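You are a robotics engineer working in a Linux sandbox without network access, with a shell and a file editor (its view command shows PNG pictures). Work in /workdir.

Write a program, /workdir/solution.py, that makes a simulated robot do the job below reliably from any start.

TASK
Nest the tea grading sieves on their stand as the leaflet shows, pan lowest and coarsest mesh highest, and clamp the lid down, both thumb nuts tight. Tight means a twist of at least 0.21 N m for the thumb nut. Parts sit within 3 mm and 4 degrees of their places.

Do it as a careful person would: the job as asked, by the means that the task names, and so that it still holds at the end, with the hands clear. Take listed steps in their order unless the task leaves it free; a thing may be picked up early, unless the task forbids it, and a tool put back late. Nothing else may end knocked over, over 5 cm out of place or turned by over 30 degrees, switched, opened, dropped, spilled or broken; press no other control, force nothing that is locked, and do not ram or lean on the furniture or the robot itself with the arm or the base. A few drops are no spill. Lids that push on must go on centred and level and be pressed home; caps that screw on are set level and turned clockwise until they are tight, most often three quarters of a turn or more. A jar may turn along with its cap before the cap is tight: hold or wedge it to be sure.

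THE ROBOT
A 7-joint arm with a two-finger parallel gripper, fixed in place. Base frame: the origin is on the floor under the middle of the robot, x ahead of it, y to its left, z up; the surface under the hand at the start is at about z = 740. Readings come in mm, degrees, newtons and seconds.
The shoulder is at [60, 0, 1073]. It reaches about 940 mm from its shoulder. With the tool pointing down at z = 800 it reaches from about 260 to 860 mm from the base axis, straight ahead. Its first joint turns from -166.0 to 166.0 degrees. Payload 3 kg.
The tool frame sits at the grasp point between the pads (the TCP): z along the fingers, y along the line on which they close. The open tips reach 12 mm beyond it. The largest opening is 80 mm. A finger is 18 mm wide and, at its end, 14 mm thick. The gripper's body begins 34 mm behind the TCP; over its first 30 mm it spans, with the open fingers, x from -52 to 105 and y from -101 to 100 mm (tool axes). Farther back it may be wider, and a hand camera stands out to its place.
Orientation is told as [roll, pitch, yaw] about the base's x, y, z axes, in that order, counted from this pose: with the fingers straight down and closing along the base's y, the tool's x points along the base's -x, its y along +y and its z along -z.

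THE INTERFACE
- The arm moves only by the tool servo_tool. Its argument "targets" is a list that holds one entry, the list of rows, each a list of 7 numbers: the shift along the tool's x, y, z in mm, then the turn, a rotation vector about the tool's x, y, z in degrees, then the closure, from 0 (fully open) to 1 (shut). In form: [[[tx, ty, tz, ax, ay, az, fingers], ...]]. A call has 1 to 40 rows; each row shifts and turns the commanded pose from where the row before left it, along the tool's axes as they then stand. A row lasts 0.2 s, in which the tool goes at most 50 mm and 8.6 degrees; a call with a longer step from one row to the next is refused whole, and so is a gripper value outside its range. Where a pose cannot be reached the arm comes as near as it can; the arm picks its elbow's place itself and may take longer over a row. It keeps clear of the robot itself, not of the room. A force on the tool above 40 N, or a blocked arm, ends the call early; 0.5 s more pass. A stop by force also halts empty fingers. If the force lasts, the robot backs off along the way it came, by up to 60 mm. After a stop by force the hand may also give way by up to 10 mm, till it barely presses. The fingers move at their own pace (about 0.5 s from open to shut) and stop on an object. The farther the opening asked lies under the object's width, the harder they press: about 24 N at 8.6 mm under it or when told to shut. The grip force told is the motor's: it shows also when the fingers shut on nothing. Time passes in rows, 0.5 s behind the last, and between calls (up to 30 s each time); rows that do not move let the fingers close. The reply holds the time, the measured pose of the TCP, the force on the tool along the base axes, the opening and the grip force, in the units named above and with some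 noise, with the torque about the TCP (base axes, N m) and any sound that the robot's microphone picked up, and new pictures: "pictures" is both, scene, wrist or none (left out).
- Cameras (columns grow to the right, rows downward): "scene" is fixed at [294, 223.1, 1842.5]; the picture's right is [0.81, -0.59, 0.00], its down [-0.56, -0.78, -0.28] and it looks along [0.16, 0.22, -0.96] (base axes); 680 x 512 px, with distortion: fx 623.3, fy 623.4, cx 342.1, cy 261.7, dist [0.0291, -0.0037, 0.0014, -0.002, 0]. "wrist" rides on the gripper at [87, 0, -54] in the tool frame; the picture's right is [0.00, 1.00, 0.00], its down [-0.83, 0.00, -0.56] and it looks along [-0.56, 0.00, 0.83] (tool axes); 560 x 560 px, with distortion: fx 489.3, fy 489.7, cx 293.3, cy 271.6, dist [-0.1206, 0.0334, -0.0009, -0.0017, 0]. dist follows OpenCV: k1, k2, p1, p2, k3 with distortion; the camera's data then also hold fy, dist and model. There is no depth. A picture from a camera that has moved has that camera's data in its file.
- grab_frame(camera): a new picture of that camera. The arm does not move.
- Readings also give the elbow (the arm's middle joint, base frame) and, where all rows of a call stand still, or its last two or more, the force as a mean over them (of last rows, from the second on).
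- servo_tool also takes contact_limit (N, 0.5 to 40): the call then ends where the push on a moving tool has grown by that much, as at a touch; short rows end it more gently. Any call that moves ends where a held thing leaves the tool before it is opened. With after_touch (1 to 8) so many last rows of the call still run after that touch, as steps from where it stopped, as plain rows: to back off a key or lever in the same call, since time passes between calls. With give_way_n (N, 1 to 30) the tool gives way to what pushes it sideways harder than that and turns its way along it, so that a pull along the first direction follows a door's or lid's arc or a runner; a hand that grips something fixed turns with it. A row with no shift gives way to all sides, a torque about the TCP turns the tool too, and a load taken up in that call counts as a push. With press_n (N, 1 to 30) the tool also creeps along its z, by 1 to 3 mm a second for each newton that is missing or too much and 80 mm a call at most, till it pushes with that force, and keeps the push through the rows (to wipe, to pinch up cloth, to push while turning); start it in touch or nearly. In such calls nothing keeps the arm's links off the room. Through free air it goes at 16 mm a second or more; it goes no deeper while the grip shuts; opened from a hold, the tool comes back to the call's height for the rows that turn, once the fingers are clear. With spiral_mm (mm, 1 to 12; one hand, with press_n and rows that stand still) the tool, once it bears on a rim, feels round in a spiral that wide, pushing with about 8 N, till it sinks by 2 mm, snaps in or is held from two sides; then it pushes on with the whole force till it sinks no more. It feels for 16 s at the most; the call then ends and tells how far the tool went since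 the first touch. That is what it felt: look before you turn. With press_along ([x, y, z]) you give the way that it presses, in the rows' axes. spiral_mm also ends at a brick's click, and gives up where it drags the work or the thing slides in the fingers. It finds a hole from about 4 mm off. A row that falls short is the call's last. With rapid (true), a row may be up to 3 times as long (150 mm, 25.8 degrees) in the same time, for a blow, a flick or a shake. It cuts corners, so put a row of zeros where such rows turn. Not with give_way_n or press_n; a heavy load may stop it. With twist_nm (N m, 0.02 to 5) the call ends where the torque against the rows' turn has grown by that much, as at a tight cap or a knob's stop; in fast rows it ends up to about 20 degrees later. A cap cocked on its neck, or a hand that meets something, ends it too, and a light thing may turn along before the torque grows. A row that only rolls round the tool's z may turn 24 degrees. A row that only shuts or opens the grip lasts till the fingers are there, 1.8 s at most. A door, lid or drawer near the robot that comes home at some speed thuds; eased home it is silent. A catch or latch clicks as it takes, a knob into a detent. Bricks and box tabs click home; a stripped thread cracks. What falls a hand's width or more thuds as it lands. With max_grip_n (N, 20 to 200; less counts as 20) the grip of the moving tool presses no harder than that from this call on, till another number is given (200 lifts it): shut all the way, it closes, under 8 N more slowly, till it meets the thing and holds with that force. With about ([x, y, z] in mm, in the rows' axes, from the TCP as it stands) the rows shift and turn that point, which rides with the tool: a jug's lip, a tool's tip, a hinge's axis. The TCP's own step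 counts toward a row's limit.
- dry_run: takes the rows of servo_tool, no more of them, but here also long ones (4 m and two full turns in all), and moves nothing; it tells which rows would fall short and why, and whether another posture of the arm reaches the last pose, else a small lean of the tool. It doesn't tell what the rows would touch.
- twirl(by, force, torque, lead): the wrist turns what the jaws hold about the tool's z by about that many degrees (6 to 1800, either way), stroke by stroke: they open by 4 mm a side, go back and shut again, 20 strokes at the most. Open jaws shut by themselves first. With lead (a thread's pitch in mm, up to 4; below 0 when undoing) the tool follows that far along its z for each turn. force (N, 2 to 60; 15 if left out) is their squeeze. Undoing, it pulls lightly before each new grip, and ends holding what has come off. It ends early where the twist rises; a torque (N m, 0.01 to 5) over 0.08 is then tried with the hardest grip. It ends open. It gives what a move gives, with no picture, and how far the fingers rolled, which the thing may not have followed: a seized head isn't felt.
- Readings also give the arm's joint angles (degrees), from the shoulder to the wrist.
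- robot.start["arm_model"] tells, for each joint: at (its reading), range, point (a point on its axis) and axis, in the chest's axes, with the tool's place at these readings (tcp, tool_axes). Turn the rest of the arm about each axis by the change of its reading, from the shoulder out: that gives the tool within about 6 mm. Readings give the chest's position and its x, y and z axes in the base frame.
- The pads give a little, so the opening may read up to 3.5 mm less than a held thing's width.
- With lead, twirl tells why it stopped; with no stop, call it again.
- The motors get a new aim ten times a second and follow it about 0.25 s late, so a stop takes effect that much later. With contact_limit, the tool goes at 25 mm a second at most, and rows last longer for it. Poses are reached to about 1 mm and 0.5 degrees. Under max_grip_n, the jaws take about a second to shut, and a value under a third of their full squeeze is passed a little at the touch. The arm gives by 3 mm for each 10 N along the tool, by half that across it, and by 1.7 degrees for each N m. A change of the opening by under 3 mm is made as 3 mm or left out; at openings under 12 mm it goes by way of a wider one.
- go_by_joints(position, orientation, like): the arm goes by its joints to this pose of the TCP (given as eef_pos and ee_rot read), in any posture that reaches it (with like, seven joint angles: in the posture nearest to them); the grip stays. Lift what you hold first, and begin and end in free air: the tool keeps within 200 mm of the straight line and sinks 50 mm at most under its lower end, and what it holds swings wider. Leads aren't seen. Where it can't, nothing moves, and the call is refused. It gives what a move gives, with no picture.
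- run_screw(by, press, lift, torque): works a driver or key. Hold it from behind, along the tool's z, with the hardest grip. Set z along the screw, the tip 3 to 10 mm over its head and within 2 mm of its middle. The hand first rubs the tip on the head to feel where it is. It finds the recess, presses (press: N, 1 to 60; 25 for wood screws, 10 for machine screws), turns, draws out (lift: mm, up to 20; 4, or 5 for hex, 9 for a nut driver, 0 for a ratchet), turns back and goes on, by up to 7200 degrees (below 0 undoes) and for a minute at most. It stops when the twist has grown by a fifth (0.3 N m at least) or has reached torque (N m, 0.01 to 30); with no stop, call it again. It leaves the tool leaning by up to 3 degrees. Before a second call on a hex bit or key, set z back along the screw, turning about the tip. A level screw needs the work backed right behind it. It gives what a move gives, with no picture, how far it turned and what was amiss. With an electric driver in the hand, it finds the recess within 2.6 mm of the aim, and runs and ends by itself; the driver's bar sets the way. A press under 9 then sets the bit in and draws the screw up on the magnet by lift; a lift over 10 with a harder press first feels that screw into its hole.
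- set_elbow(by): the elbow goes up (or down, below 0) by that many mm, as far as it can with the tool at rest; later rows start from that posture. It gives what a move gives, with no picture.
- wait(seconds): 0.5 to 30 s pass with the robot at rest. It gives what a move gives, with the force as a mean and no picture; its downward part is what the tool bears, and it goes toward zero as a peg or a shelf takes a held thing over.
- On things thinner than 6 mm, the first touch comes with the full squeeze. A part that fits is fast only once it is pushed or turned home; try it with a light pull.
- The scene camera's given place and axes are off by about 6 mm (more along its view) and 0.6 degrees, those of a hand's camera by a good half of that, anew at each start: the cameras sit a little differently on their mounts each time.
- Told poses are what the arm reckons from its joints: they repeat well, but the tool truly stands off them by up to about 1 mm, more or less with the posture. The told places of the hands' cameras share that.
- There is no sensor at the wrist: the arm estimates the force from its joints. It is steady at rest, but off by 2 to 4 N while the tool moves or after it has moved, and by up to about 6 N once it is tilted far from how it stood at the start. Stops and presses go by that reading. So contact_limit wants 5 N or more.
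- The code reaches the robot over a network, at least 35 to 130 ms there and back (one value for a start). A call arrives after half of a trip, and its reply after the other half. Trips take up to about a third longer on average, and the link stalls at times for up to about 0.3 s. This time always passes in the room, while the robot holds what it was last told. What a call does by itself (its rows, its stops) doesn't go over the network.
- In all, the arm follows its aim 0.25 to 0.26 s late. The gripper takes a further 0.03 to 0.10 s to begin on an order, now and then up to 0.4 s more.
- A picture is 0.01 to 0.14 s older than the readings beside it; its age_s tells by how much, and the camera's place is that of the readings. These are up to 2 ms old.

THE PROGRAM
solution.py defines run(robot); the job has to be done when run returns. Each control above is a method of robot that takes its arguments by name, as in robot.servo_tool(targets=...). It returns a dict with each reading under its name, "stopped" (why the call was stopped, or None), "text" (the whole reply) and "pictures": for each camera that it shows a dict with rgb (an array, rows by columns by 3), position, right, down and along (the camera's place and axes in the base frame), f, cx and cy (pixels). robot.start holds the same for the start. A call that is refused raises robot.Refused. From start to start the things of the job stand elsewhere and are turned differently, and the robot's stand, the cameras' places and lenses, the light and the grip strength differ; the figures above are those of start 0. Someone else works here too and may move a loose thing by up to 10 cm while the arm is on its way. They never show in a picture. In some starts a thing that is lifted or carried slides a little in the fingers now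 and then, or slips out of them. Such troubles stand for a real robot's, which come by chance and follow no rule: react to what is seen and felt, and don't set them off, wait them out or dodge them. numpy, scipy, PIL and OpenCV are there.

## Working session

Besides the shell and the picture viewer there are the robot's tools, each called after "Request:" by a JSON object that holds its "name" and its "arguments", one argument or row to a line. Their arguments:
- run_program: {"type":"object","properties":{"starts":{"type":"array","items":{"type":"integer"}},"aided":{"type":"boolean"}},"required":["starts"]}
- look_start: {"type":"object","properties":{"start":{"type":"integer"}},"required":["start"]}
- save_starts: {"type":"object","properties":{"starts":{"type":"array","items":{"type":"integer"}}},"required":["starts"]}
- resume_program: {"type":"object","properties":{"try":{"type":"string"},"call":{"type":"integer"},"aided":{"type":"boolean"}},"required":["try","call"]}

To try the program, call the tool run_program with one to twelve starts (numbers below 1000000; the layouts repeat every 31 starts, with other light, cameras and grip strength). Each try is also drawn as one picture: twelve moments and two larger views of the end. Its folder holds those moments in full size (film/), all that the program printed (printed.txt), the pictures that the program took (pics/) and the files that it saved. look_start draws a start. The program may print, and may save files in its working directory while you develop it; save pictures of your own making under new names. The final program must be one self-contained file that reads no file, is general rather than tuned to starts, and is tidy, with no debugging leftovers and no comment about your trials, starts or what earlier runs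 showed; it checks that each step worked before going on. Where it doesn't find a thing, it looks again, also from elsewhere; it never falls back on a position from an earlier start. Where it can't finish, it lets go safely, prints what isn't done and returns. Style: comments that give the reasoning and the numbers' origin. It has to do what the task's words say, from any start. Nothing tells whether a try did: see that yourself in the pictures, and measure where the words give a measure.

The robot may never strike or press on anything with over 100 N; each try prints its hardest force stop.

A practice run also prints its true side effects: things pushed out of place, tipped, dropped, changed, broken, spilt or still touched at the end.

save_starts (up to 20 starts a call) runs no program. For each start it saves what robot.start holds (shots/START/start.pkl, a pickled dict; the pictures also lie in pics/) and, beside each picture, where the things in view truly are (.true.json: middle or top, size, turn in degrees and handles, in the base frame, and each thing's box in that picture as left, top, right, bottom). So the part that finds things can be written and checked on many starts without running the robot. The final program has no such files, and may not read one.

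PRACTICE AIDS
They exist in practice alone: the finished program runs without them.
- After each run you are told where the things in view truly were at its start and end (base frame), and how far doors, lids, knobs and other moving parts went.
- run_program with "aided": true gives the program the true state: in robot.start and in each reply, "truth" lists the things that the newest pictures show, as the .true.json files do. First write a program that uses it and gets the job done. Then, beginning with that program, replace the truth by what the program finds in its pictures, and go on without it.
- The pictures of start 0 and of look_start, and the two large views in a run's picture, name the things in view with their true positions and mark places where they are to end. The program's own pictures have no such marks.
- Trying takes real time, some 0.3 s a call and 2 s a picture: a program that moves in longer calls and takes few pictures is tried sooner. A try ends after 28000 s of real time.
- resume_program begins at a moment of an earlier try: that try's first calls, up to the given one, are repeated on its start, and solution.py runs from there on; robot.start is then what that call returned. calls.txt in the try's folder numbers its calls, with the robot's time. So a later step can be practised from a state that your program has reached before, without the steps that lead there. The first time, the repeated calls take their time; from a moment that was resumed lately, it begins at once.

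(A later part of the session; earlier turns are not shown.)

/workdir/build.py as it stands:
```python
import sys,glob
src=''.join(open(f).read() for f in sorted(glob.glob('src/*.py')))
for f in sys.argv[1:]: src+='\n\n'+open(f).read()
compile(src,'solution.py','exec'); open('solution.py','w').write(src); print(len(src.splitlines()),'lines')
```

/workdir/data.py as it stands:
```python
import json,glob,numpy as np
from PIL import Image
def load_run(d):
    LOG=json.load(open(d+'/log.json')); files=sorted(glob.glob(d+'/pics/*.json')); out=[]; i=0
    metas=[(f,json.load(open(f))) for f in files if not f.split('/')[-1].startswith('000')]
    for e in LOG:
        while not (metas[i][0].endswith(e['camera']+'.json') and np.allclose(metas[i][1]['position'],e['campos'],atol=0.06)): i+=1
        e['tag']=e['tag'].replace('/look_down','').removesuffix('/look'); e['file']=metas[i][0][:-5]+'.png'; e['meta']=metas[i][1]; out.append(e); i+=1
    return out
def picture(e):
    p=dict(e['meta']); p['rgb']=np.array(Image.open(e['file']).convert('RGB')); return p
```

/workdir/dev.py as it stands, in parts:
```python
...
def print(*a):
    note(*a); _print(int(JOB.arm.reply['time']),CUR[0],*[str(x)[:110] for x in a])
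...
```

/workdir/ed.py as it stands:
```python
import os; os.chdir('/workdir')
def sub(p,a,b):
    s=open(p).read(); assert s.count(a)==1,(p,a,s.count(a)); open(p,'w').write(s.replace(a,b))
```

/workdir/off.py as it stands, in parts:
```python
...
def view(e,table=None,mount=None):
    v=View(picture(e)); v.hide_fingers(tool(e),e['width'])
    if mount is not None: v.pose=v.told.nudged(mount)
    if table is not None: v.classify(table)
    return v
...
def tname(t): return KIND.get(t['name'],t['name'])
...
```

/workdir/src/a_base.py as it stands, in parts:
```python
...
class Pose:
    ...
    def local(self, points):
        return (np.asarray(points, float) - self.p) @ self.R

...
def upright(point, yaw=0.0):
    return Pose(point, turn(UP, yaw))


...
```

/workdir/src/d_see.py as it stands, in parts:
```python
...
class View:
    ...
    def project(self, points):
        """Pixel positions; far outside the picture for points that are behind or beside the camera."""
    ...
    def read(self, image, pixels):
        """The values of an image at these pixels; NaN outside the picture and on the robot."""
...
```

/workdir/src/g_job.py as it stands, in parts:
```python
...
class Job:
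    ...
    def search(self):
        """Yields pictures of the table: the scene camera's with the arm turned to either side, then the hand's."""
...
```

Request:
{"name": "run_program", "arguments": {
  "starts": [134,135,136,144,145,146,147,148,149,150,151,152],
  "aided": true
}}

```text
start 134: the program ran to its end; ended at 1201 s after 513 calls; force stops 0; side effects: none; picture: runs/041_start134/film.png
truly, at the start (base frame, mm): sieve stand middle [560.0, 492.0, 849.0], turned -44.0 degrees; brass pan middle [638.0, 18.0, 756.0], turned -144.0 degrees; blue sieve middle [325.0, 327.0, 756.0], turned 40.0 degrees; green sieve middle [511.0, 201.0, 756.0], turned 42.0 degrees; yellow sieve middle [427.0, 642.0, 756.0], turned -110.0 degrees; orange sieve middle [720.0, 404.0, 756.0], turned -47.0 degrees; red sieve middle [328.0, 524.0, 756.0], turned -31.0 degrees; sieve lid middle [179.0, 593.0, 753.0], turned 143.0 degrees; clamp bar middle [457.0, 385.0, 758.0], turned -31.0 degrees; thumb nut middle [605.0, 319.0, 748.0], turned -145.0 degrees; thumb nut middle [777.0, 162.0, 748.0], turned 142.0 degrees; bar rest middle [457.0, 385.0, 746.0], turned -31.0 degrees
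truly, at the end (base frame, mm): sieve stand middle [559.0, 492.0, 849.0], turned -44.0 degrees; brass pan middle [559.0, 493.0, 772.0], turned -102.0 degrees; blue sieve middle [560.0, 493.0, 796.0], turned 32.0 degrees; green sieve middle [560.0, 493.0, 820.0], turned 63.0 degrees; yellow sieve middle [560.0, 493.0, 844.0], turned -122.0 degrees; orange sieve middle [559.0, 492.0, 868.0], turned -34.0 degrees; red sieve middle [559.0, 492.0, 892.0], turned -49.0 degrees; sieve lid middle [558.0, 491.0, 913.0], turned 109.0 degrees; clamp bar middle [559.0, 492.0, 933.0], turned -44.0 degrees; thumb nut middle [617.0, 437.0, 946.0], turned -176.0 degrees; thumb nut middle [501.0, 547.0, 946.0], turned -84.0 degrees; bar rest middle [457.0, 385.0, 746.0], turned -31.0 degrees; leaflet middle [708.0, 652.0, 873.0], turned -45.0 degrees
135 blue sieve Trouble: TEST DROP 15/17 at [-21.  -0.  64.]
456 nut Trouble: TEST DROP 17/21 at [-65. -80. 234.]
527 nut Trouble: the nut has to be laid down for a better grip
615 nut Trouble: TEST DROP 39/43 at [-64.  80. 234.]
676 nut Trouble: the nut has to be laid down for a better grip
1200 nut The sieves are nested, the lid is clamped and both nuts are tight.

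start 135: the program ran to its end; ended at 1254 s after 533 calls; force stops 0; side effects: none; picture: runs/041_start135/film.png
truly, at the start (base frame, mm): sieve stand middle [621.0, -140.0, 849.0], turned -80.0 degrees; brass pan middle [704.0, -510.0, 756.0], turned -98.0 degrees; blue sieve middle [639.0, 75.0, 756.0], turned 179.0 degrees; green sieve middle [364.0, -440.0, 756.0], turned 113.0 degrees; yellow sieve middle [835.0, 161.0, 756.0], turned -144.0 degrees; orange sieve middle [600.0, -347.0, 756.0], turned -78.0 degrees; red sieve middle [436.0, 38.0, 756.0], turned -3.0 degrees; sieve lid middle [514.0, 230.0, 753.0], turned -124.0 degrees; clamp bar middle [482.0, -171.0, 758.0], turned -87.0 degrees; thumb nut middle [386.0, -111.0, 748.0], turned 80.0 degrees; thumb nut middle [568.0, -490.0, 748.0], turned 49.0 degrees; bar rest middle [482.0, -171.0, 746.0], turned -87.0 degrees
truly, at the end (base frame, mm): sieve stand middle [621.0, -140.0, 849.0], turned -80.0 degrees; brass pan middle [622.0, -140.0, 772.0], turned -57.0 degrees; blue sieve middle [622.0, -140.0, 796.0], turned 174.0 degrees; green sieve middle [623.0, -140.0, 820.0], turned 160.0 degrees; yellow sieve middle [623.0, -140.0, 844.0], turned -140.0 degrees; orange sieve middle [622.0, -140.0, 868.0], turned -58.0 degrees; red sieve middle [623.0, -140.0, 892.0], turned -21.0 degrees; sieve lid middle [622.0, -140.0, 913.0], turned -164.0 degrees; clamp bar middle [622.0, -141.0, 933.0], turned -80.0 degrees; thumb nut middle [635.0, -219.0, 946.0], turned 68.0 degrees; thumb nut middle [607.0, -62.0, 946.0], turned 50.0 degrees; bar rest middle [483.0, -171.0, 746.0], turned -87.0 degrees; leaflet middle [874.0, -176.0, 873.0], turned -76.0 degrees
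145 green sieve Trouble: the green sieve has moved
176 green sieve Trouble: TEST DROP 2/26 at [-299. -289.   44.]
252 yellow sieve Trouble: TEST DROP 20/40 at [-102.  184.   44.]
503 nut Trouble: TEST DROP 15/39 at [-153.  -45.   44.]
576 nut Trouble: the nut has moved
631 nut Trouble: the nut has moved
685 nut Trouble: the nut has moved
740 nut Trouble: the nut has moved
788 nut Trouble: the nut has to be laid down for a better grip
1254 nut The sieves are nested, the lid is clamped and both nuts are tight.

start 136: the program ran to its end; ended at 794 s after 427 calls; force stops 0; side effects: none; picture: runs/041_start136/film.png
truly, at the start (base frame, mm): sieve stand middle [678.0, 361.0, 849.0], turned 150.0 degrees; brass pan middle [946.0, 82.0, 756.0], turned 80.0 degrees; blue sieve middle [507.0, 494.0, 756.0], turned -82.0 degrees; green sieve middle [744.0, 95.0, 756.0], turned -132.0 degrees; yellow sieve middle [525.0, 711.0, 756.0], turned -144.0 degrees; orange sieve middle [842.0, 201.0, 756.0], turned -69.0 degrees; red sieve middle [345.0, 213.0, 756.0], turned 171.0 degrees; sieve lid middle [276.0, 521.0, 753.0], turned 119.0 degrees; clamp bar middle [618.0, 212.0, 758.0], turned -38.0 degrees; thumb nut middle [525.0, 93.0, 748.0], turned 15.0 degrees; thumb nut middle [662.0, 18.0, 748.0], turned -37.0 degrees; bar rest middle [618.0, 212.0, 746.0], turned -38.0 degrees
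truly, at the end (base frame, mm): sieve stand middle [678.0, 361.0, 849.0], turned 150.0 degrees; brass pan middle [678.0, 361.0, 772.0], turned 115.0 degrees; blue sieve middle [678.0, 362.0, 796.0], turned -87.0 degrees; green sieve middle [678.0, 361.0, 820.0], turned -97.0 degrees; yellow sieve middle [678.0, 361.0, 844.0], turned -150.0 degrees; orange sieve middle [678.0, 361.0, 868.0], turned -49.0 degrees; red sieve middle [678.0, 361.0, 892.0], turned 145.0 degrees; sieve lid middle [679.0, 361.0, 913.0], turned 84.0 degrees; clamp bar middle [599.0, 269.0, 754.0], turned 139.0 degrees; thumb nut middle [525.0, 93.0, 748.0], turned 15.0 degrees; thumb nut middle [662.0, 18.0, 748.0], turned -37.0 degrees; bar rest middle [616.0, 210.0, 746.0], turned -43.0 degrees
363 bar Trouble: TEST DROP 25/28 at [-42.  -0. 235.]
386 bar Trouble: there is no room to grip the bar
402 bar Trouble: there is no room to grip the bar
419 bar Trouble: there is no room to grip the bar
467 bar Trouble: there is no room to grip the bar
483 bar Trouble: there is no room to grip the bar
532 bar Trouble: there is no room to grip the bar
613 bar Trouble: there is no room to grip the bar
629 bar Trouble: there is no room to grip the bar
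645 bar Trouble: there is no room to grip the bar
694 bar Trouble: there is no room to grip the bar
711 bar Trouble: there is no room to grip the bar
761 bar Trouble: there is no room to grip the bar
778 bar Trouble: there is no room to grip the bar
794 bar Trouble: there is no room to grip the bar
794 bar Not done: put the bar on, put the right nut on, put the left nut on, tighten the right nut, tighten the left n

start 144: the program ran to its end; ended at 1402 s after 786 calls; force stops 1, the hardest at 40 N; side effects: none; picture: runs/041_start144/film.png
truly, at the start (base frame, mm): sieve stand middle [576.0, 493.0, 849.0], turned -45.0 degrees; brass pan middle [874.0, 311.0, 756.0], turned 122.0 degrees; blue sieve middle [375.0, 619.0, 756.0], turned -15.0 degrees; green sieve middle [579.0, 256.0, 756.0], turned -40.0 degrees; yellow sieve middle [339.0, 816.0, 756.0], turned -143.0 degrees; orange sieve middle [719.0, 354.0, 756.0], turned -41.0 degrees; red sieve middle [266.0, 370.0, 756.0], turned 135.0 degrees; sieve lid middle [174.0, 662.0, 753.0], turned -89.0 degrees; clamp bar middle [427.0, 410.0, 758.0], turned -60.0 degrees; thumb nut middle [707.0, 139.0, 748.0], turned 172.0 degrees; thumb nut middle [520.0, 165.0, 748.0], turned 100.0 degrees; bar rest middle [427.0, 410.0, 746.0], turned -60.0 degrees
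truly, at the end (base frame, mm): sieve stand middle [576.0, 493.0, 849.0], turned -45.0 degrees; brass pan middle [576.0, 494.0, 772.0], turned 146.0 degrees; blue sieve middle [576.0, 494.0, 796.0], turned -34.0 degrees; green sieve middle [576.0, 494.0, 820.0], turned -17.0 degrees; yellow sieve middle [575.0, 495.0, 844.0], turned -169.0 degrees; orange sieve middle [576.0, 495.0, 868.0], turned -26.0 degrees; red sieve middle [575.0, 494.0, 892.0], turned 120.0 degrees; sieve lid middle [576.0, 493.0, 913.0], turned -126.0 degrees; clamp bar middle [576.0, 493.0, 933.0], turned -45.0 degrees; thumb nut middle [495.0, 526.0, 764.0], turned -150.0 degrees; thumb nut middle [632.0, 436.0, 954.0], turned 104.0 degrees
407 nut Trouble: stopped in row 8: the held thing left the tool; the commanded pose is now the measured one
486 nut Trouble: TEST DROP 36/39 at [-42.  80. 235.]
565 nut Trouble: the nut was not found
628 nut Trouble: the nut was not found
693 nut Trouble: the nut was not found
755 nut Trouble: the nut was not found
819 nut Trouble: the nut was not found
883 nut Trouble: the nut was not found
946 nut Trouble: the nut was not found
1011 nut Trouble: the nut was not found
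1076 nut Trouble: the nut was not found
1141 nut Trouble: the nut was not found
1207 nut Trouble: the nut was not found
1272 nut Trouble: the nut was not found
1339 nut Trouble: the nut was not found
1402 nut Trouble: the nut was not found
1402 nut Not done: put the left nut on, tighten the right nut, tighten the left nut, check that the lid is centred

start 145: the program ran to its end; ended at 1396 s after 748 calls; force stops 0; side effects: none; picture: runs/041_start145/film.png
truly, at the start (base frame, mm): sieve stand middle [607.0, -56.0, 849.0], turned -86.0 degrees; brass pan middle [801.0, -347.0, 756.0], turned 88.0 degrees; blue sieve middle [663.0, 147.0, 756.0], turned 30.0 degrees; green sieve middle [463.0, -370.0, 756.0], turned -70.0 degrees; yellow sieve middle [741.0, 364.0, 756.0], turned 109.0 degrees; orange sieve middle [624.0, -270.0, 756.0], turned -56.0 degrees; red sieve middle [456.0, 176.0, 756.0], turned 121.0 degrees; sieve lid middle [444.0, 329.0, 753.0], turned 174.0 degrees; clamp bar middle [473.0, -28.0, 758.0], turned -86.0 degrees; thumb nut middle [343.0, -91.0, 748.0], turned 71.0 degrees; thumb nut middle [656.0, -399.0, 748.0], turned -136.0 degrees; bar rest middle [473.0, -28.0, 746.0], turned -86.0 degrees
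truly, at the end (base frame, mm): sieve stand middle [607.0, -56.0, 849.0], turned -86.0 degrees; brass pan middle [607.0, -56.0, 772.0], turned 153.0 degrees; blue sieve middle [608.0, -56.0, 796.0], turned 8.0 degrees; green sieve middle [608.0, -56.0, 820.0], turned -36.0 degrees; yellow sieve middle [608.0, -55.0, 844.0], turned 123.0 degrees; orange sieve middle [607.0, -56.0, 868.0], turned -37.0 degrees; red sieve middle [607.0, -56.0, 892.0], turned 92.0 degrees; sieve lid middle [411.0, -40.0, 753.0], turned 71.0 degrees; clamp bar middle [381.0, -224.0, 745.0], turned -116.0 degrees; thumb nut middle [343.0, -91.0, 748.0], turned 71.0 degrees; thumb nut middle [656.0, -399.0, 748.0], turned -136.0 degrees
88 pan Trouble: TEST DROP 28/33 at [-87.  -0.  44.]
244 yellow sieve Trouble: TEST DROP 32/38 at [-109.    0.  111.]
350 red sieve Trouble: stopped in row 4: the held thing left the tool; the commanded pose is now the measured one
380 red sieve Trouble: stopped in row 4: the held thing left the tool; the commanded pose is now the measured one
447 lid Trouble: stopped in row 4: the held thing left the tool; the commanded pose is now the measured one
484 lid Trouble: TEST DROP 32/37 at [-84.  -0. 183.]
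569 lid Trouble: the lid was not found
638 lid Trouble: the lid was not found
707 lid Trouble: the lid was not found
774 lid Trouble: the lid was not found
841 lid Trouble: the lid was not found
908 lid Trouble: the lid was not found
976 lid Trouble: the lid was not found
1044 lid Trouble: the lid was not found
1115 lid Trouble: the lid was not found
1184 lid Trouble: the lid was not found
1255 lid Trouble: the lid was not found
1327 lid Trouble: the lid was not found
1396 lid Trouble: the lid was not found
1396 lid Not done: nest the lid, put the bar on, put the right nut on, put the left nut on, tighten the right nut, tigh

start 146: the program ran to its end; ended at 1556 s after 816 calls; force stops 0; side effects: none; picture: runs/041_start146/film.png
truly, at the start (base frame, mm): sieve stand middle [544.0, 474.0, 849.0], turned -40.0 degrees; brass pan middle [852.0, 200.0, 756.0], turned 20.0 degrees; blue sieve middle [437.0, 672.0, 756.0], turned 44.0 degrees; green sieve middle [612.0, 265.0, 756.0], turned -29.0 degrees; yellow sieve middle [306.0, 781.0, 756.0], turned 33.0 degrees; orange sieve middle [736.0, 349.0, 756.0], turned 141.0 degrees; red sieve middle [265.0, 369.0, 756.0], turned 172.0 degrees; sieve lid middle [162.0, 653.0, 753.0], turned -28.0 degrees; clamp bar middle [415.0, 387.0, 758.0], turned -40.0 degrees; thumb nut middle [457.0, 155.0, 748.0], turned -121.0 degrees; thumb nut middle [582.0, 148.0, 748.0], turned -97.0 degrees; bar rest middle [415.0, 387.0, 746.0], turned -40.0 degrees
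truly, at the end (base frame, mm): sieve stand middle [544.0, 474.0, 849.0], turned -40.0 degrees; brass pan middle [546.0, 473.0, 772.0], turned 50.0 degrees; blue sieve middle [546.0, 474.0, 796.0], turned 27.0 degrees; green sieve middle [547.0, 475.0, 820.0], turned -11.0 degrees; yellow sieve middle [548.0, 475.0, 844.0], turned 2.0 degrees; orange sieve middle [547.0, 475.0, 868.0], turned 154.0 degrees; red sieve middle [546.0, 474.0, 892.0], turned -151.0 degrees; sieve lid middle [545.0, 474.0, 913.0], turned -64.0 degrees; clamp bar middle [545.0, 473.0, 933.0], turned -41.0 degrees; thumb nut middle [605.0, 422.0, 954.0], turned -108.0 degrees; thumb nut middle [586.0, 395.0, 764.0], turned -78.0 degrees
292 red sieve Trouble: TEST DROP 21/26 at [-86.   0. 160.]
422 bar Trouble: TEST DROP 26/27 at [ -1.  -0. 235.]
463 nut Trouble: TEST DROP 26/29 at [-43. -79. 235.]
581 nut Trouble: the nut was not found
649 nut Trouble: the nut was not found
728 nut Trouble: the nut was not found
797 nut Trouble: the nut was not found
867 nut Trouble: the nut was not found
934 nut Trouble: the nut was not found
1002 nut Trouble: the nut was not found
1069 nut Trouble: the nut was not found
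1138 nut Trouble: the nut was not found
1208 nut Trouble: the nut was not found
1280 nut Trouble: the nut was not found
1348 nut Trouble: the nut was not found
1417 nut Trouble: the nut was not found
1487 nut Trouble: the nut was not found
1555 nut Trouble: the nut was not found
1555 nut Not done: put the left nut on, tighten the right nut, tighten the left nut, check that the lid is centred

start 147: the program ran to its end; ended at 1162 s after 546 calls; force stops 0; side effects: none; picture: runs/041_start147/film.png
truly, at the start (base frame, mm): sieve stand middle [787.0, 46.0, 849.0], turned -94.0 degrees; brass pan middle [841.0, -350.0, 756.0], turned 121.0 degrees; blue sieve middle [741.0, 246.0, 756.0], turned 86.0 degrees; green sieve middle [634.0, -225.0, 756.0], turned -14.0 degrees; yellow sieve middle [796.0, 410.0, 756.0], turned 157.0 degrees; orange sieve middle [826.0, -163.0, 756.0], turned -90.0 degrees; red sieve middle [559.0, 245.0, 756.0], turned -8.0 degrees; sieve lid middle [628.0, 395.0, 753.0], turned -64.0 degrees; clamp bar middle [598.0, 45.0, 758.0], turned -79.0 degrees; thumb nut middle [674.0, -102.0, 748.0], turned -168.0 degrees; thumb nut middle [706.0, -357.0, 748.0], turned -54.0 degrees
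truly, at the end (base frame, mm): sieve stand middle [787.0, 46.0, 849.0], turned -94.0 degrees; brass pan middle [787.0, 46.0, 772.0], turned 156.0 degrees; blue sieve middle [787.0, 45.0, 796.0], turned 67.0 degrees; green sieve middle [787.0, 46.0, 820.0], turned 5.0 degrees; yellow sieve middle [787.0, 46.0, 844.0], turned 130.0 degrees; orange sieve middle [787.0, 46.0, 868.0], turned -77.0 degrees; red sieve middle [787.0, 47.0, 892.0], turned -33.0 degrees; sieve lid middle [787.0, 46.0, 913.0], turned -90.0 degrees; clamp bar middle [788.0, 46.0, 933.0], turned -94.0 degrees; thumb nut middle [781.0, -34.0, 946.0], turned -35.0 degrees; thumb nut middle [793.0, 126.0, 946.0], turned 73.0 degrees; bar rest middle [597.0, 45.0, 746.0], turned -79.0 degrees; leaflet middle [1020.0, -5.0, 873.0], turned -94.0 degrees
85 pan Trouble: the pan has moved
231 yellow sieve Trouble: stopped in row 6: the held thing left the tool; the commanded pose is now the measured one
300 orange sieve Trouble: stopped in row 4: the held thing left the tool; the commanded pose is now the measured one
452 bar Trouble: TEST DROP 22/27 at [-85.   0. 235.]
492 bar Trouble: the bar has to be laid down for a better grip
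573 nut Trouble: TEST DROP 19/21 at [-22. -80. 235.]
661 nut Trouble: TEST DROP 41/45 at [-63.  80. 235.]
701 nut Trouble: the nut has to be laid down for a better grip
1161 nut The sieves are nested, the lid is clamped and both nuts are tight.

start 148: the program ran to its end; ended at 1459 s after 796 calls; force stops 0; side effects: none; picture: runs/041_start148/film.png
truly, at the start (base frame, mm): sieve stand middle [530.0, -389.0, 849.0], turned -135.0 degrees; brass pan middle [296.0, -683.0, 756.0], turned 10.0 degrees; blue sieve middle [693.0, -279.0, 756.0], turned -131.0 degrees; green sieve middle [313.0, -436.0, 756.0], turned 47.0 degrees; yellow sieve middle [854.0, -219.0, 756.0], turned -110.0 degrees; orange sieve middle [395.0, -552.0, 756.0], turned -126.0 degrees; red sieve middle [436.0, -115.0, 756.0], turned -8.0 degrees; sieve lid middle [670.0, 45.0, 753.0], turned -172.0 degrees; clamp bar middle [449.0, -262.0, 758.0], turned -135.0 degrees; thumb nut middle [270.0, -521.0, 748.0], turned -140.0 degrees; thumb nut middle [299.0, -187.0, 748.0], turned -158.0 degrees; bar rest middle [449.0, -262.0, 746.0], turned -135.0 degrees
truly, at the end (base frame, mm): sieve stand middle [530.0, -389.0, 849.0], turned -135.0 degrees; brass pan middle [530.0, -389.0, 772.0], turned 46.0 degrees; blue sieve middle [531.0, -389.0, 796.0], turned -146.0 degrees; green sieve middle [531.0, -389.0, 820.0], turned 68.0 degrees; yellow sieve middle [531.0, -389.0, 844.0], turned -134.0 degrees; orange sieve middle [531.0, -390.0, 868.0], turned -106.0 degrees; red sieve middle [531.0, -390.0, 892.0], turned -34.0 degrees; sieve lid middle [530.0, -390.0, 913.0], turned 146.0 degrees; clamp bar middle [531.0, -390.0, 933.0], turned -135.0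 degrees; thumb nut middle [443.0, -416.0, 764.0], turned -116.0 degrees; thumb nut middle [474.0, -445.0, 954.0], turned -166.0 degrees
83 pan Trouble: the pan has moved
349 lid Trouble: TEST DROP 36/37 at [ -0.   0. 184.]
421 nut Trouble: TEST DROP 26/29 at [-43. -80. 236.]
538 nut Trouble: the nut was not found
601 nut Trouble: the nut was not found
668 nut Trouble: the nut was not found
732 nut Trouble: the nut was not found
798 nut Trouble: the nut was not found
862 nut Trouble: the nut was not found
929 nut Trouble: the nut was not found
995 nut Trouble: the nut was not found
1061 nut Trouble: the nut was not found
1125 nut Trouble: the nut was not found
1194 nut Trouble: the nut was not found
1258 nut Trouble: the nut was not found
1324 nut Trouble: the nut was not found
1392 nut Trouble: the nut was not found
1458 nut Trouble: the nut was not found
1458 nut Not done: put the left nut on, tighten the right nut, tighten the left nut, check that the lid is centred

start 149: the program ran to its end; ended at 1039 s after 439 calls; force stops 0; side effects: none; picture: runs/041_start149/film.png
truly, at the start (base frame, mm): sieve stand middle [535.0, 480.0, 849.0], turned -41.0 degrees; brass pan middle [833.0, 195.0, 756.0], turned -35.0 degrees; blue sieve middle [393.0, 600.0, 756.0], turned -51.0 degrees; green sieve middle [590.0, 272.0, 756.0], turned -44.0 degrees; yellow sieve middle [240.0, 796.0, 756.0], turned 171.0 degrees; orange sieve middle [718.0, 337.0, 756.0], turned -61.0 degrees; red sieve middle [277.0, 492.0, 756.0], turned -58.0 degrees; sieve lid middle [171.0, 615.0, 753.0], turned 76.0 degrees; clamp bar middle [414.0, 355.0, 758.0], turned -30.0 degrees; thumb nut middle [443.0, 212.0, 748.0], turned -38.0 degrees; thumb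 nut middle [771.0, 102.0, 748.0], turned 8.0 degrees; bar rest middle [414.0, 355.0, 746.0], turned -30.0 degrees
truly, at the end (base frame, mm): sieve stand middle [534.0, 479.0, 849.0], turned -41.0 degrees; brass pan middle [536.0, 479.0, 772.0], turned -5.0 degrees; blue sieve middle [535.0, 480.0, 796.0], turned -67.0 degrees; green sieve middle [535.0, 480.0, 820.0], turned -25.0 degrees; yellow sieve middle [535.0, 480.0, 844.0], turned 141.0 degrees; orange sieve middle [535.0, 480.0, 868.0], turned -42.0 degrees; red sieve middle [535.0, 481.0, 892.0], turned -78.0 degrees; sieve lid middle [535.0, 480.0, 913.0], turned 41.0 degrees; clamp bar middle [535.0, 480.0, 933.0], turned -41.0 degrees; thumb nut middle [595.0, 427.0, 946.0], turned -38.0 degrees; thumb nut middle [474.0, 531.0, 946.0], turned 154.0 degrees; bar rest middle [414.0, 355.0, 746.0], turned -30.0 degrees; leaflet middle [755.0, 593.0, 873.0], turned -47.0 degrees
441 nut Trouble: TEST DROP 39/43 at [-64.  81. 235.]
501 nut Trouble: the nut has to be laid down for a better grip
1038 nut The sieves are nested, the lid is clamped and both nuts are tight.

start 150: the program ran to its end; ended at 1335 s after 687 calls; force stops 0; side effects: none; picture: runs/041_start150/film.png
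truly, at the start (base frame, mm): sieve stand middle [654.0, -6.0, 849.0], turned -93.0 degrees; brass pan middle [737.0, -398.0, 756.0], turned -171.0 degrees; blue sieve middle [738.0, 211.0, 756.0], turned -92.0 degrees; green sieve middle [375.0, -204.0, 756.0], turned -115.0 degrees; yellow sieve middle [800.0, 408.0, 756.0], turned 66.0 degrees; orange sieve middle [635.0, -208.0, 756.0], turned -102.0 degrees; red sieve middle [411.0, 98.0, 756.0], turned 121.0 degrees; sieve lid middle [561.0, 364.0, 753.0], turned 156.0 degrees; clamp bar middle [528.0, 51.0, 758.0], turned -100.0 degrees; thumb nut middle [495.0, -213.0, 748.0], turned -175.0 degrees; thumb nut middle [561.0, -363.0, 748.0], turned 58.0 degrees; bar rest middle [528.0, 51.0, 746.0], turned -100.0 degrees
truly, at the end (base frame, mm): sieve stand middle [654.0, -6.0, 849.0], turned -93.0 degrees; brass pan middle [654.0, -6.0, 772.0], turned -138.0 degrees; blue sieve middle [654.0, -5.0, 796.0], turned -111.0 degrees; green sieve middle [654.0, -6.0, 820.0], turned -98.0 degrees; yellow sieve middle [654.0, -6.0, 844.0], turned 37.0 degrees; orange sieve middle [654.0, -6.0, 868.0], turned -85.0 degrees; red sieve middle [654.0, -6.0, 892.0], turned 118.0 degrees; sieve lid middle [328.0, -2.0, 753.0], turned 68.0 degrees; thumb nut middle [495.0, -213.0, 748.0], turned -175.0 degrees; thumb nut middle [561.0, -363.0, 748.0], turned 58.0 degrees
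341 lid Trouble: TEST DROP 30/35 at [-85.   0. 184.]
423 lid Trouble: the lid was not found
493 lid Trouble: the lid was not found
562 lid Trouble: the lid was not found
633 lid Trouble: the lid was not found
703 lid Trouble: the lid was not found
773 lid Trouble: the lid was not found
850 lid Trouble: the lid was not found
919 lid Trouble: the lid was not found
988 lid Trouble: the lid was not found
1055 lid Trouble: the lid was not found
1123 lid Trouble: the lid was not found
1193 lid Trouble: the lid was not found
1264 lid Trouble: the lid was not found
1335 lid Trouble: the lid was not found
1335 lid Not done: nest the lid, put the bar on, put the right nut on, put the left nut on, tighten the right nut, tigh

start 151: the program ran to its end; ended at 1364 s after 707 calls; force stops 0; side effects: none; picture: runs/041_start151/film.png
truly, at the start (base frame, mm): sieve stand middle [510.0, 572.0, 849.0], turned -46.0 degrees; brass pan middle [847.0, 399.0, 756.0], turned 82.0 degrees; blue sieve middle [392.0, 733.0, 756.0], turned -39.0 degrees; green sieve middle [575.0, 350.0, 756.0], turned -154.0 degrees; yellow sieve middle [269.0, 840.0, 756.0], turned -16.0 degrees; orange sieve middle [666.0, 460.0, 756.0], turned -38.0 degrees; red sieve middle [294.0, 638.0, 756.0], turned -61.0 degrees; sieve lid middle [167.0, 729.0, 753.0], turned -36.0 degrees; clamp bar middle [403.0, 471.0, 758.0], turned -67.0 degrees; thumb nut middle [469.0, 255.0, 748.0], turned -147.0 degrees; thumb nut middle [627.0, 172.0, 748.0], turned -35.0 degrees; bar rest middle [403.0, 471.0, 746.0], turned -67.0 degrees
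truly, at the end (base frame, mm): sieve stand middle [510.0, 572.0, 849.0], turned -46.0 degrees; brass pan middle [510.0, 572.0, 772.0], turned 17.0 degrees; blue sieve middle [511.0, 573.0, 796.0], turned -55.0 degrees; green sieve middle [511.0, 574.0, 820.0], turned -141.0 degrees; yellow sieve middle [511.0, 574.0, 844.0], turned -43.0 degrees; orange sieve middle [455.0, 519.0, 792.0], turned -37.0 degrees; red sieve middle [294.0, 638.0, 756.0], turned -61.0 degrees; sieve lid middle [167.0, 729.0, 753.0], turned -36.0 degrees; clamp bar middle [305.0, 361.0, 745.0], turned -67.0 degrees; thumb nut middle [469.0, 255.0, 748.0], turned -147.0 degrees; thumb nut middle [627.0, 172.0, 748.0], turned -35.0 degrees
97 pan Trouble: TEST DROP 29/33 at [-66.   0.  44.]
272 orange sieve Trouble: the orange sieve sits askew in the hand
309 orange sieve Trouble: TEST DROP 25/29 at [-65.  -0. 137.]
408 orange sieve Trouble: the orange sieve was not found
475 orange sieve Trouble: the orange sieve was not found
572 orange sieve Trouble: the orange sieve was not found
667 orange sieve Trouble: the orange sieve was not found
733 orange sieve Trouble: the orange sieve was not found
816 orange sieve Trouble: the orange sieve was not found
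899 orange sieve Trouble: the orange sieve was not found
967 orange sieve Trouble: the orange sieve was not found
1050 orange sieve Trouble: the orange sieve was not found
1117 orange sieve Trouble: the orange sieve was not found
1200 orange sieve Trouble: the orange sieve was not found
1297 orange sieve Trouble: the orange sieve was not found
1364 orange sieve Trouble: the orange sieve was not found
1364 orange sieve Not done: nest the orange sieve, nest the red sieve, nest the lid, put the bar on, put the right nut on, put t

start 152: the program ran to its end; ended at 1320 s after 706 calls; force stops 0; side effects: none; picture: runs/041_start152/film.png
truly, at the start (base frame, mm): sieve stand middle [629.0, -53.0, 849.0], turned -107.0 degrees; brass pan middle [734.0, -426.0, 756.0], turned -56.0 degrees; blue sieve middle [683.0, 138.0, 756.0], turned -88.0 degrees; green sieve middle [504.0, -246.0, 756.0], turned -90.0 degrees; yellow sieve middle [835.0, 268.0, 756.0], turned -122.0 degrees; orange sieve middle [684.0, -269.0, 756.0], turned -82.0 degrees; red sieve middle [527.0, 150.0, 756.0], turned -86.0 degrees; sieve lid middle [555.0, 290.0, 753.0], turned -5.0 degrees; clamp bar middle [437.0, -84.0, 758.0], turned -117.0 degrees; thumb nut middle [514.0, -412.0, 748.0], turned -72.0 degrees; thumb nut middle [608.0, -405.0, 748.0], turned -155.0 degrees; bar rest middle [437.0, -84.0, 746.0], turned -117.0 degrees
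truly, at the end (base frame, mm): sieve stand middle [629.0, -53.0, 849.0], turned -107.0 degrees; brass pan middle [629.0, -53.0, 772.0], turned -38.0 degrees; blue sieve middle [628.0, -52.0, 796.0], turned -106.0 degrees; green sieve middle [629.0, -52.0, 820.0], turned -73.0 degrees; yellow sieve middle [629.0, -53.0, 844.0], turned -144.0 degrees; orange sieve middle [629.0, -53.0, 868.0], turned -138.0 degrees; red sieve middle [630.0, -52.0, 892.0], turned -112.0 degrees; sieve lid middle [452.0, 22.0, 753.0], turned -118.0 degrees; clamp bar middle [365.0, -255.0, 745.0], turned -57.0 degrees; thumb nut middle [514.0, -412.0, 748.0], turned -72.0 degrees; thumb nut middle [608.0, -405.0, 748.0], turned -155.0 degrees
97 pan Trouble: TEST DROP 32/35 at [-43.  -0.  44.]
274 orange sieve Trouble: TEST DROP 34/35 at [  1.   1. 136.]
352 lid Trouble: TEST DROP 29/33 at [-63.   0. 184.]
436 lid Trouble: the lid was not found
506 lid Trouble: the lid was not found
572 lid Trouble: the lid was not found
641 lid Trouble: the lid was not found
709 lid Trouble: the lid was not found
776 lid Trouble: the lid was not found
844 lid Trouble: the lid was not found
911 lid Trouble: the lid was not found
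977 lid Trouble: the lid was not found
1045 lid Trouble: the lid was not found
1114 lid Trouble: the lid was not found
1183 lid Trouble: the lid was not found
1252 lid Trouble: the lid was not found
1319 lid Trouble: the lid was not found
1319 lid Not done: nest the lid, put the bar on, put the right nut on, put the left nut on, tighten the right nut, tigh
```

```bash
cd /workdir && python build.py && cat > t_slip.py <<'EOF'
from off import *
import re
n=0
for d in sorted(glob.glob('runs/*/detail.txt')):
    L=open(d).read().splitlines(); stand=None; n+=sum(' picked ' in l for l in L)
    for i,l in enumerate(L):
        m=re.search(r'  stand \[\s*(\S+)\s+(\S+)\s+\S+\s*\] (\S+) mount',l)
        if m: stand=upright([float(m[1]),float(m[2]),740],float(m[3]))
        if 'STOP' in l and 'left the tool' in l and stand:
            p=json.loads(re.search(r'eef_pos: (\[.*?\])',l)[1]); part=[x for x in L[:i] if ' found ' in x][-1].split()[2]
            print(d[5:-11],part,stand.local(p).round(),re.search(r'row \d+',l)[0])
print(n,'picks')
EOF
python t_slip.py | awk '{printf "%s; ", $0} END{print ""}' | tr -s ' '
```

```text
1838 lines
014_start51 green [-214. -154. 68.] row 4; 014_start51 nut [-158. -343. 60.] row 4; 017_start57 orange [-106. -132. 69.] row 5; 020_start66 green [-211. -221. 69.] row 1; 020_start66 green [-203. -133. 69.] row 6; 020_start68 yellow [203. 340. 71.] row 4; 020_start68 nut [-89. -81. 249.] row 16; 020_start70 green [-106. -182. 67.] row 4; 020_start70 orange [ -39. -183. 71.] row 6; 020_start70 orange [ -9. -175. 68.] row 4; 020_start89 red [-177. -2. 69.] row 13; 025_start110 orange [ -31. -237. 69.] row 5; 025_start110 lid [-143. 186. 69.] row 13; 025_start110 lid [-139. 221. 69.] row 4; 025_start110 lid [-147. 144. 68.] row 6; 025_start110 lid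 [-141. 177. 69.] row 4; 025_start91 red [-164. 148. 69.] row 4; 025_start91 red [-156. 176. 68.] row 4; 025_start91 red [-157. 176. 68.] row 4; 025_start92 orange [-121. -210. 69.] row 6; 025_start92 nut [-129. -79. 179.] row 15; 025_start92 nut [-130. -469. 60.] row 1; 031_start121 nut [ 81. -343. 61.] row 4; 031_start121 nut [-155. -197. 60.] row 14; 031_start126 bar [-133. 26. 71.] row 4; 031_start127 nut [ -6. -344. 58.] row 4; 031_start130 pan [ 24. -304. 68.] row 6; 040_start133 nut [ 28. -413. 61.] row 7; 040_start139 yellow [ 26. 299. 67.] row 4; 040_start140 nut [-132. -342. 59.] row 4; 040_start143 pan [ 74. -348. 68.] row 4; 040_start143 bar [-296. 152. 57.] row 4; 040_start143 nut [-214. -160. 60.] row 19; 041_start144 nut [-199. -135. 60.] row 8; 041_start145 red [-180. 175. 68.] row 4; 041_start145 red [-180. 204. 68.] row 4; 041_start145 lid [-134. 395. 68.] row 4; 041_start147 yellow [-86. 263. 67.] row 6; 041_start147 orange [ 5. -198. 68.] row 4; 041_start151 orange [ -17. -183. 68.] row 1; 852 picks; 
```

```bash
cd /workdir && cat > t_last.py <<'EOF'
from off import *
ims=[]
for a in sys.argv[1:]:
    d=glob.glob(f'runs/{a}*')[0]; L=load_run(d)
    t0=[float(l.split()[0]) for l in open(d+'/detail.txt') if 'TEST DROP' in l][-1]
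    k=[i for i,e in enumerate(L) if e['time']>t0 and e['camera']=='wrist']
    def size(i):
        l=[t for t in L[i]['truth'] if tname(t)==L[i]['part'] and t['foot_top_z'][0]<900]
        return min([np.hypot((t['box'][0]+t['box'][2])/2-280,(t['box'][1]+t['box'][3])/2-220) for t in l],default=999)
    i=min(k[:12],key=size); e=L[i]; S=upright(e['stand'][:3],e['stand'][3])
    print(a,i,[(S.local(t['centre']).round(),t['tilt']) for t in e['truth'] if tname(t)==e['part']])
    ims.append(cv2.resize(picture(e)['rgb'][...,::-1],(400,400),interpolation=cv2.INTER_AREA))
while len(ims)%4: ims.append(ims[0]*0)
cv2.imwrite('v/last.png',np.vstack([np.hstack(ims[i:i+4]) for i in range(0,len(ims),4)]))
EOF
python t_last.py 041_start136 041_start144 041_start146 041_start148 041_start145 041_start150 041_start152 041_start151
```

```text
Traceback (most recent call last):
  File "/workdir/t_last.py", line 10, in <module>
    i=min(k[:12],key=size); e=L[i]; S=upright(e['stand'][:3],e['stand'][3])
  File "/workdir/t_last.py", line 9, in size
    return min([np.hypot((t['box'][0]+t['box'][2])/2-280,(t['box'][1]+t['box'][3])/2-220) for t in l],default=999)
                          ~^^^^^^^
KeyError: 'box'
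```

View /workdir/v/last.png

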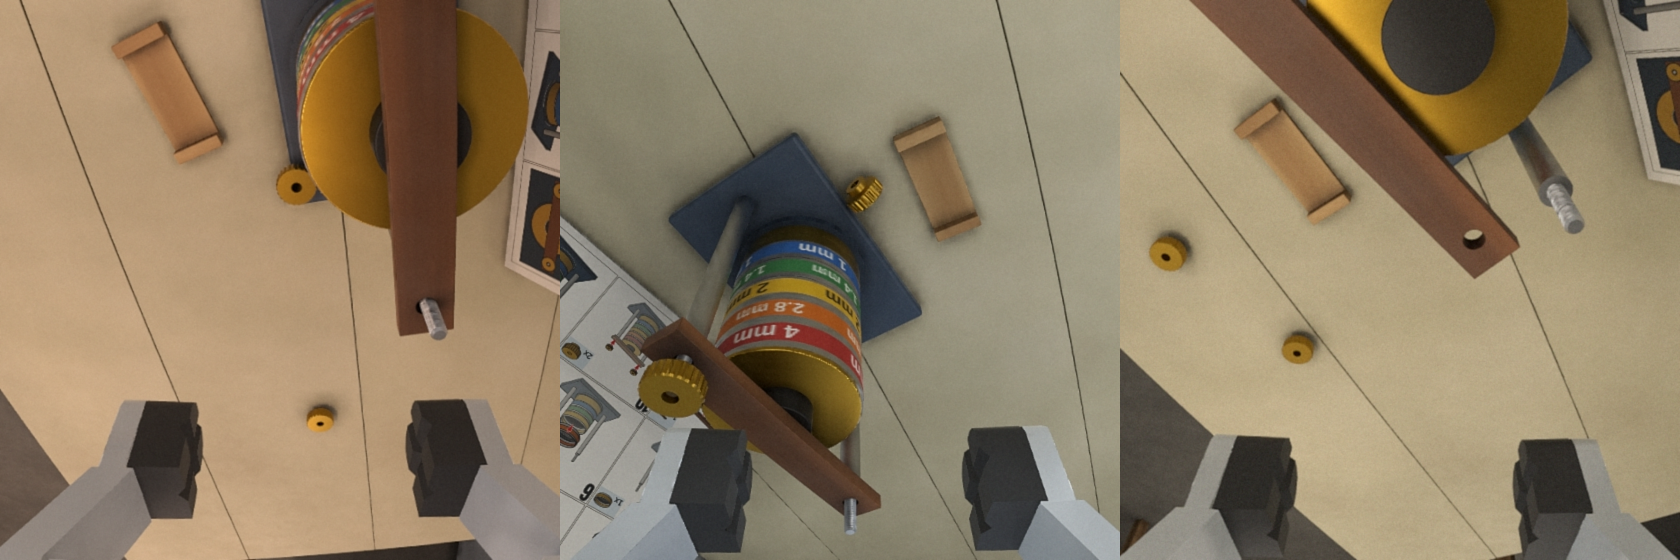

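```bash
cd /workdir && python - <<'EOF'
from ed import sub
sub('t_last.py',"np.hypot((t['box'][0]+t['box'][2])/2-280,(t['box'][1]+t['box'][3])/2-220)","np.linalg.norm(view(L[i]).project(np.array(t['centre']))-[280,220])")
EOF
python t_last.py 041_start136 041_start144 041_start146 041_start148 041_start145 041_start150 041_start152 041_start151
```

```text
041_start136 68 [(array([-120.,   23.,   14.]), 90)]
041_start144 79 [(array([-36.,  81.,  24.]), 0), (array([ -2., -79., 214.]), 0)]
041_start146 75 [(array([-300., -139.,    8.]), 0), (array([-34., -81.,  24.]), 0)]
041_start148 72 [(array([-43., -82.,  24.]), 0), (array([-306.,  -22.,    8.]), 0)]
041_start145 81 [(array([-193.,   32.,   13.]), 180)]
041_start150 60 [(array([-326.,  -12.,   13.]), 180)]
041_start152 63 [(array([-191.,   21.,   13.]), 180)]
041_start151 50 [(array([-77.,   2.,  52.]), 76)]
```

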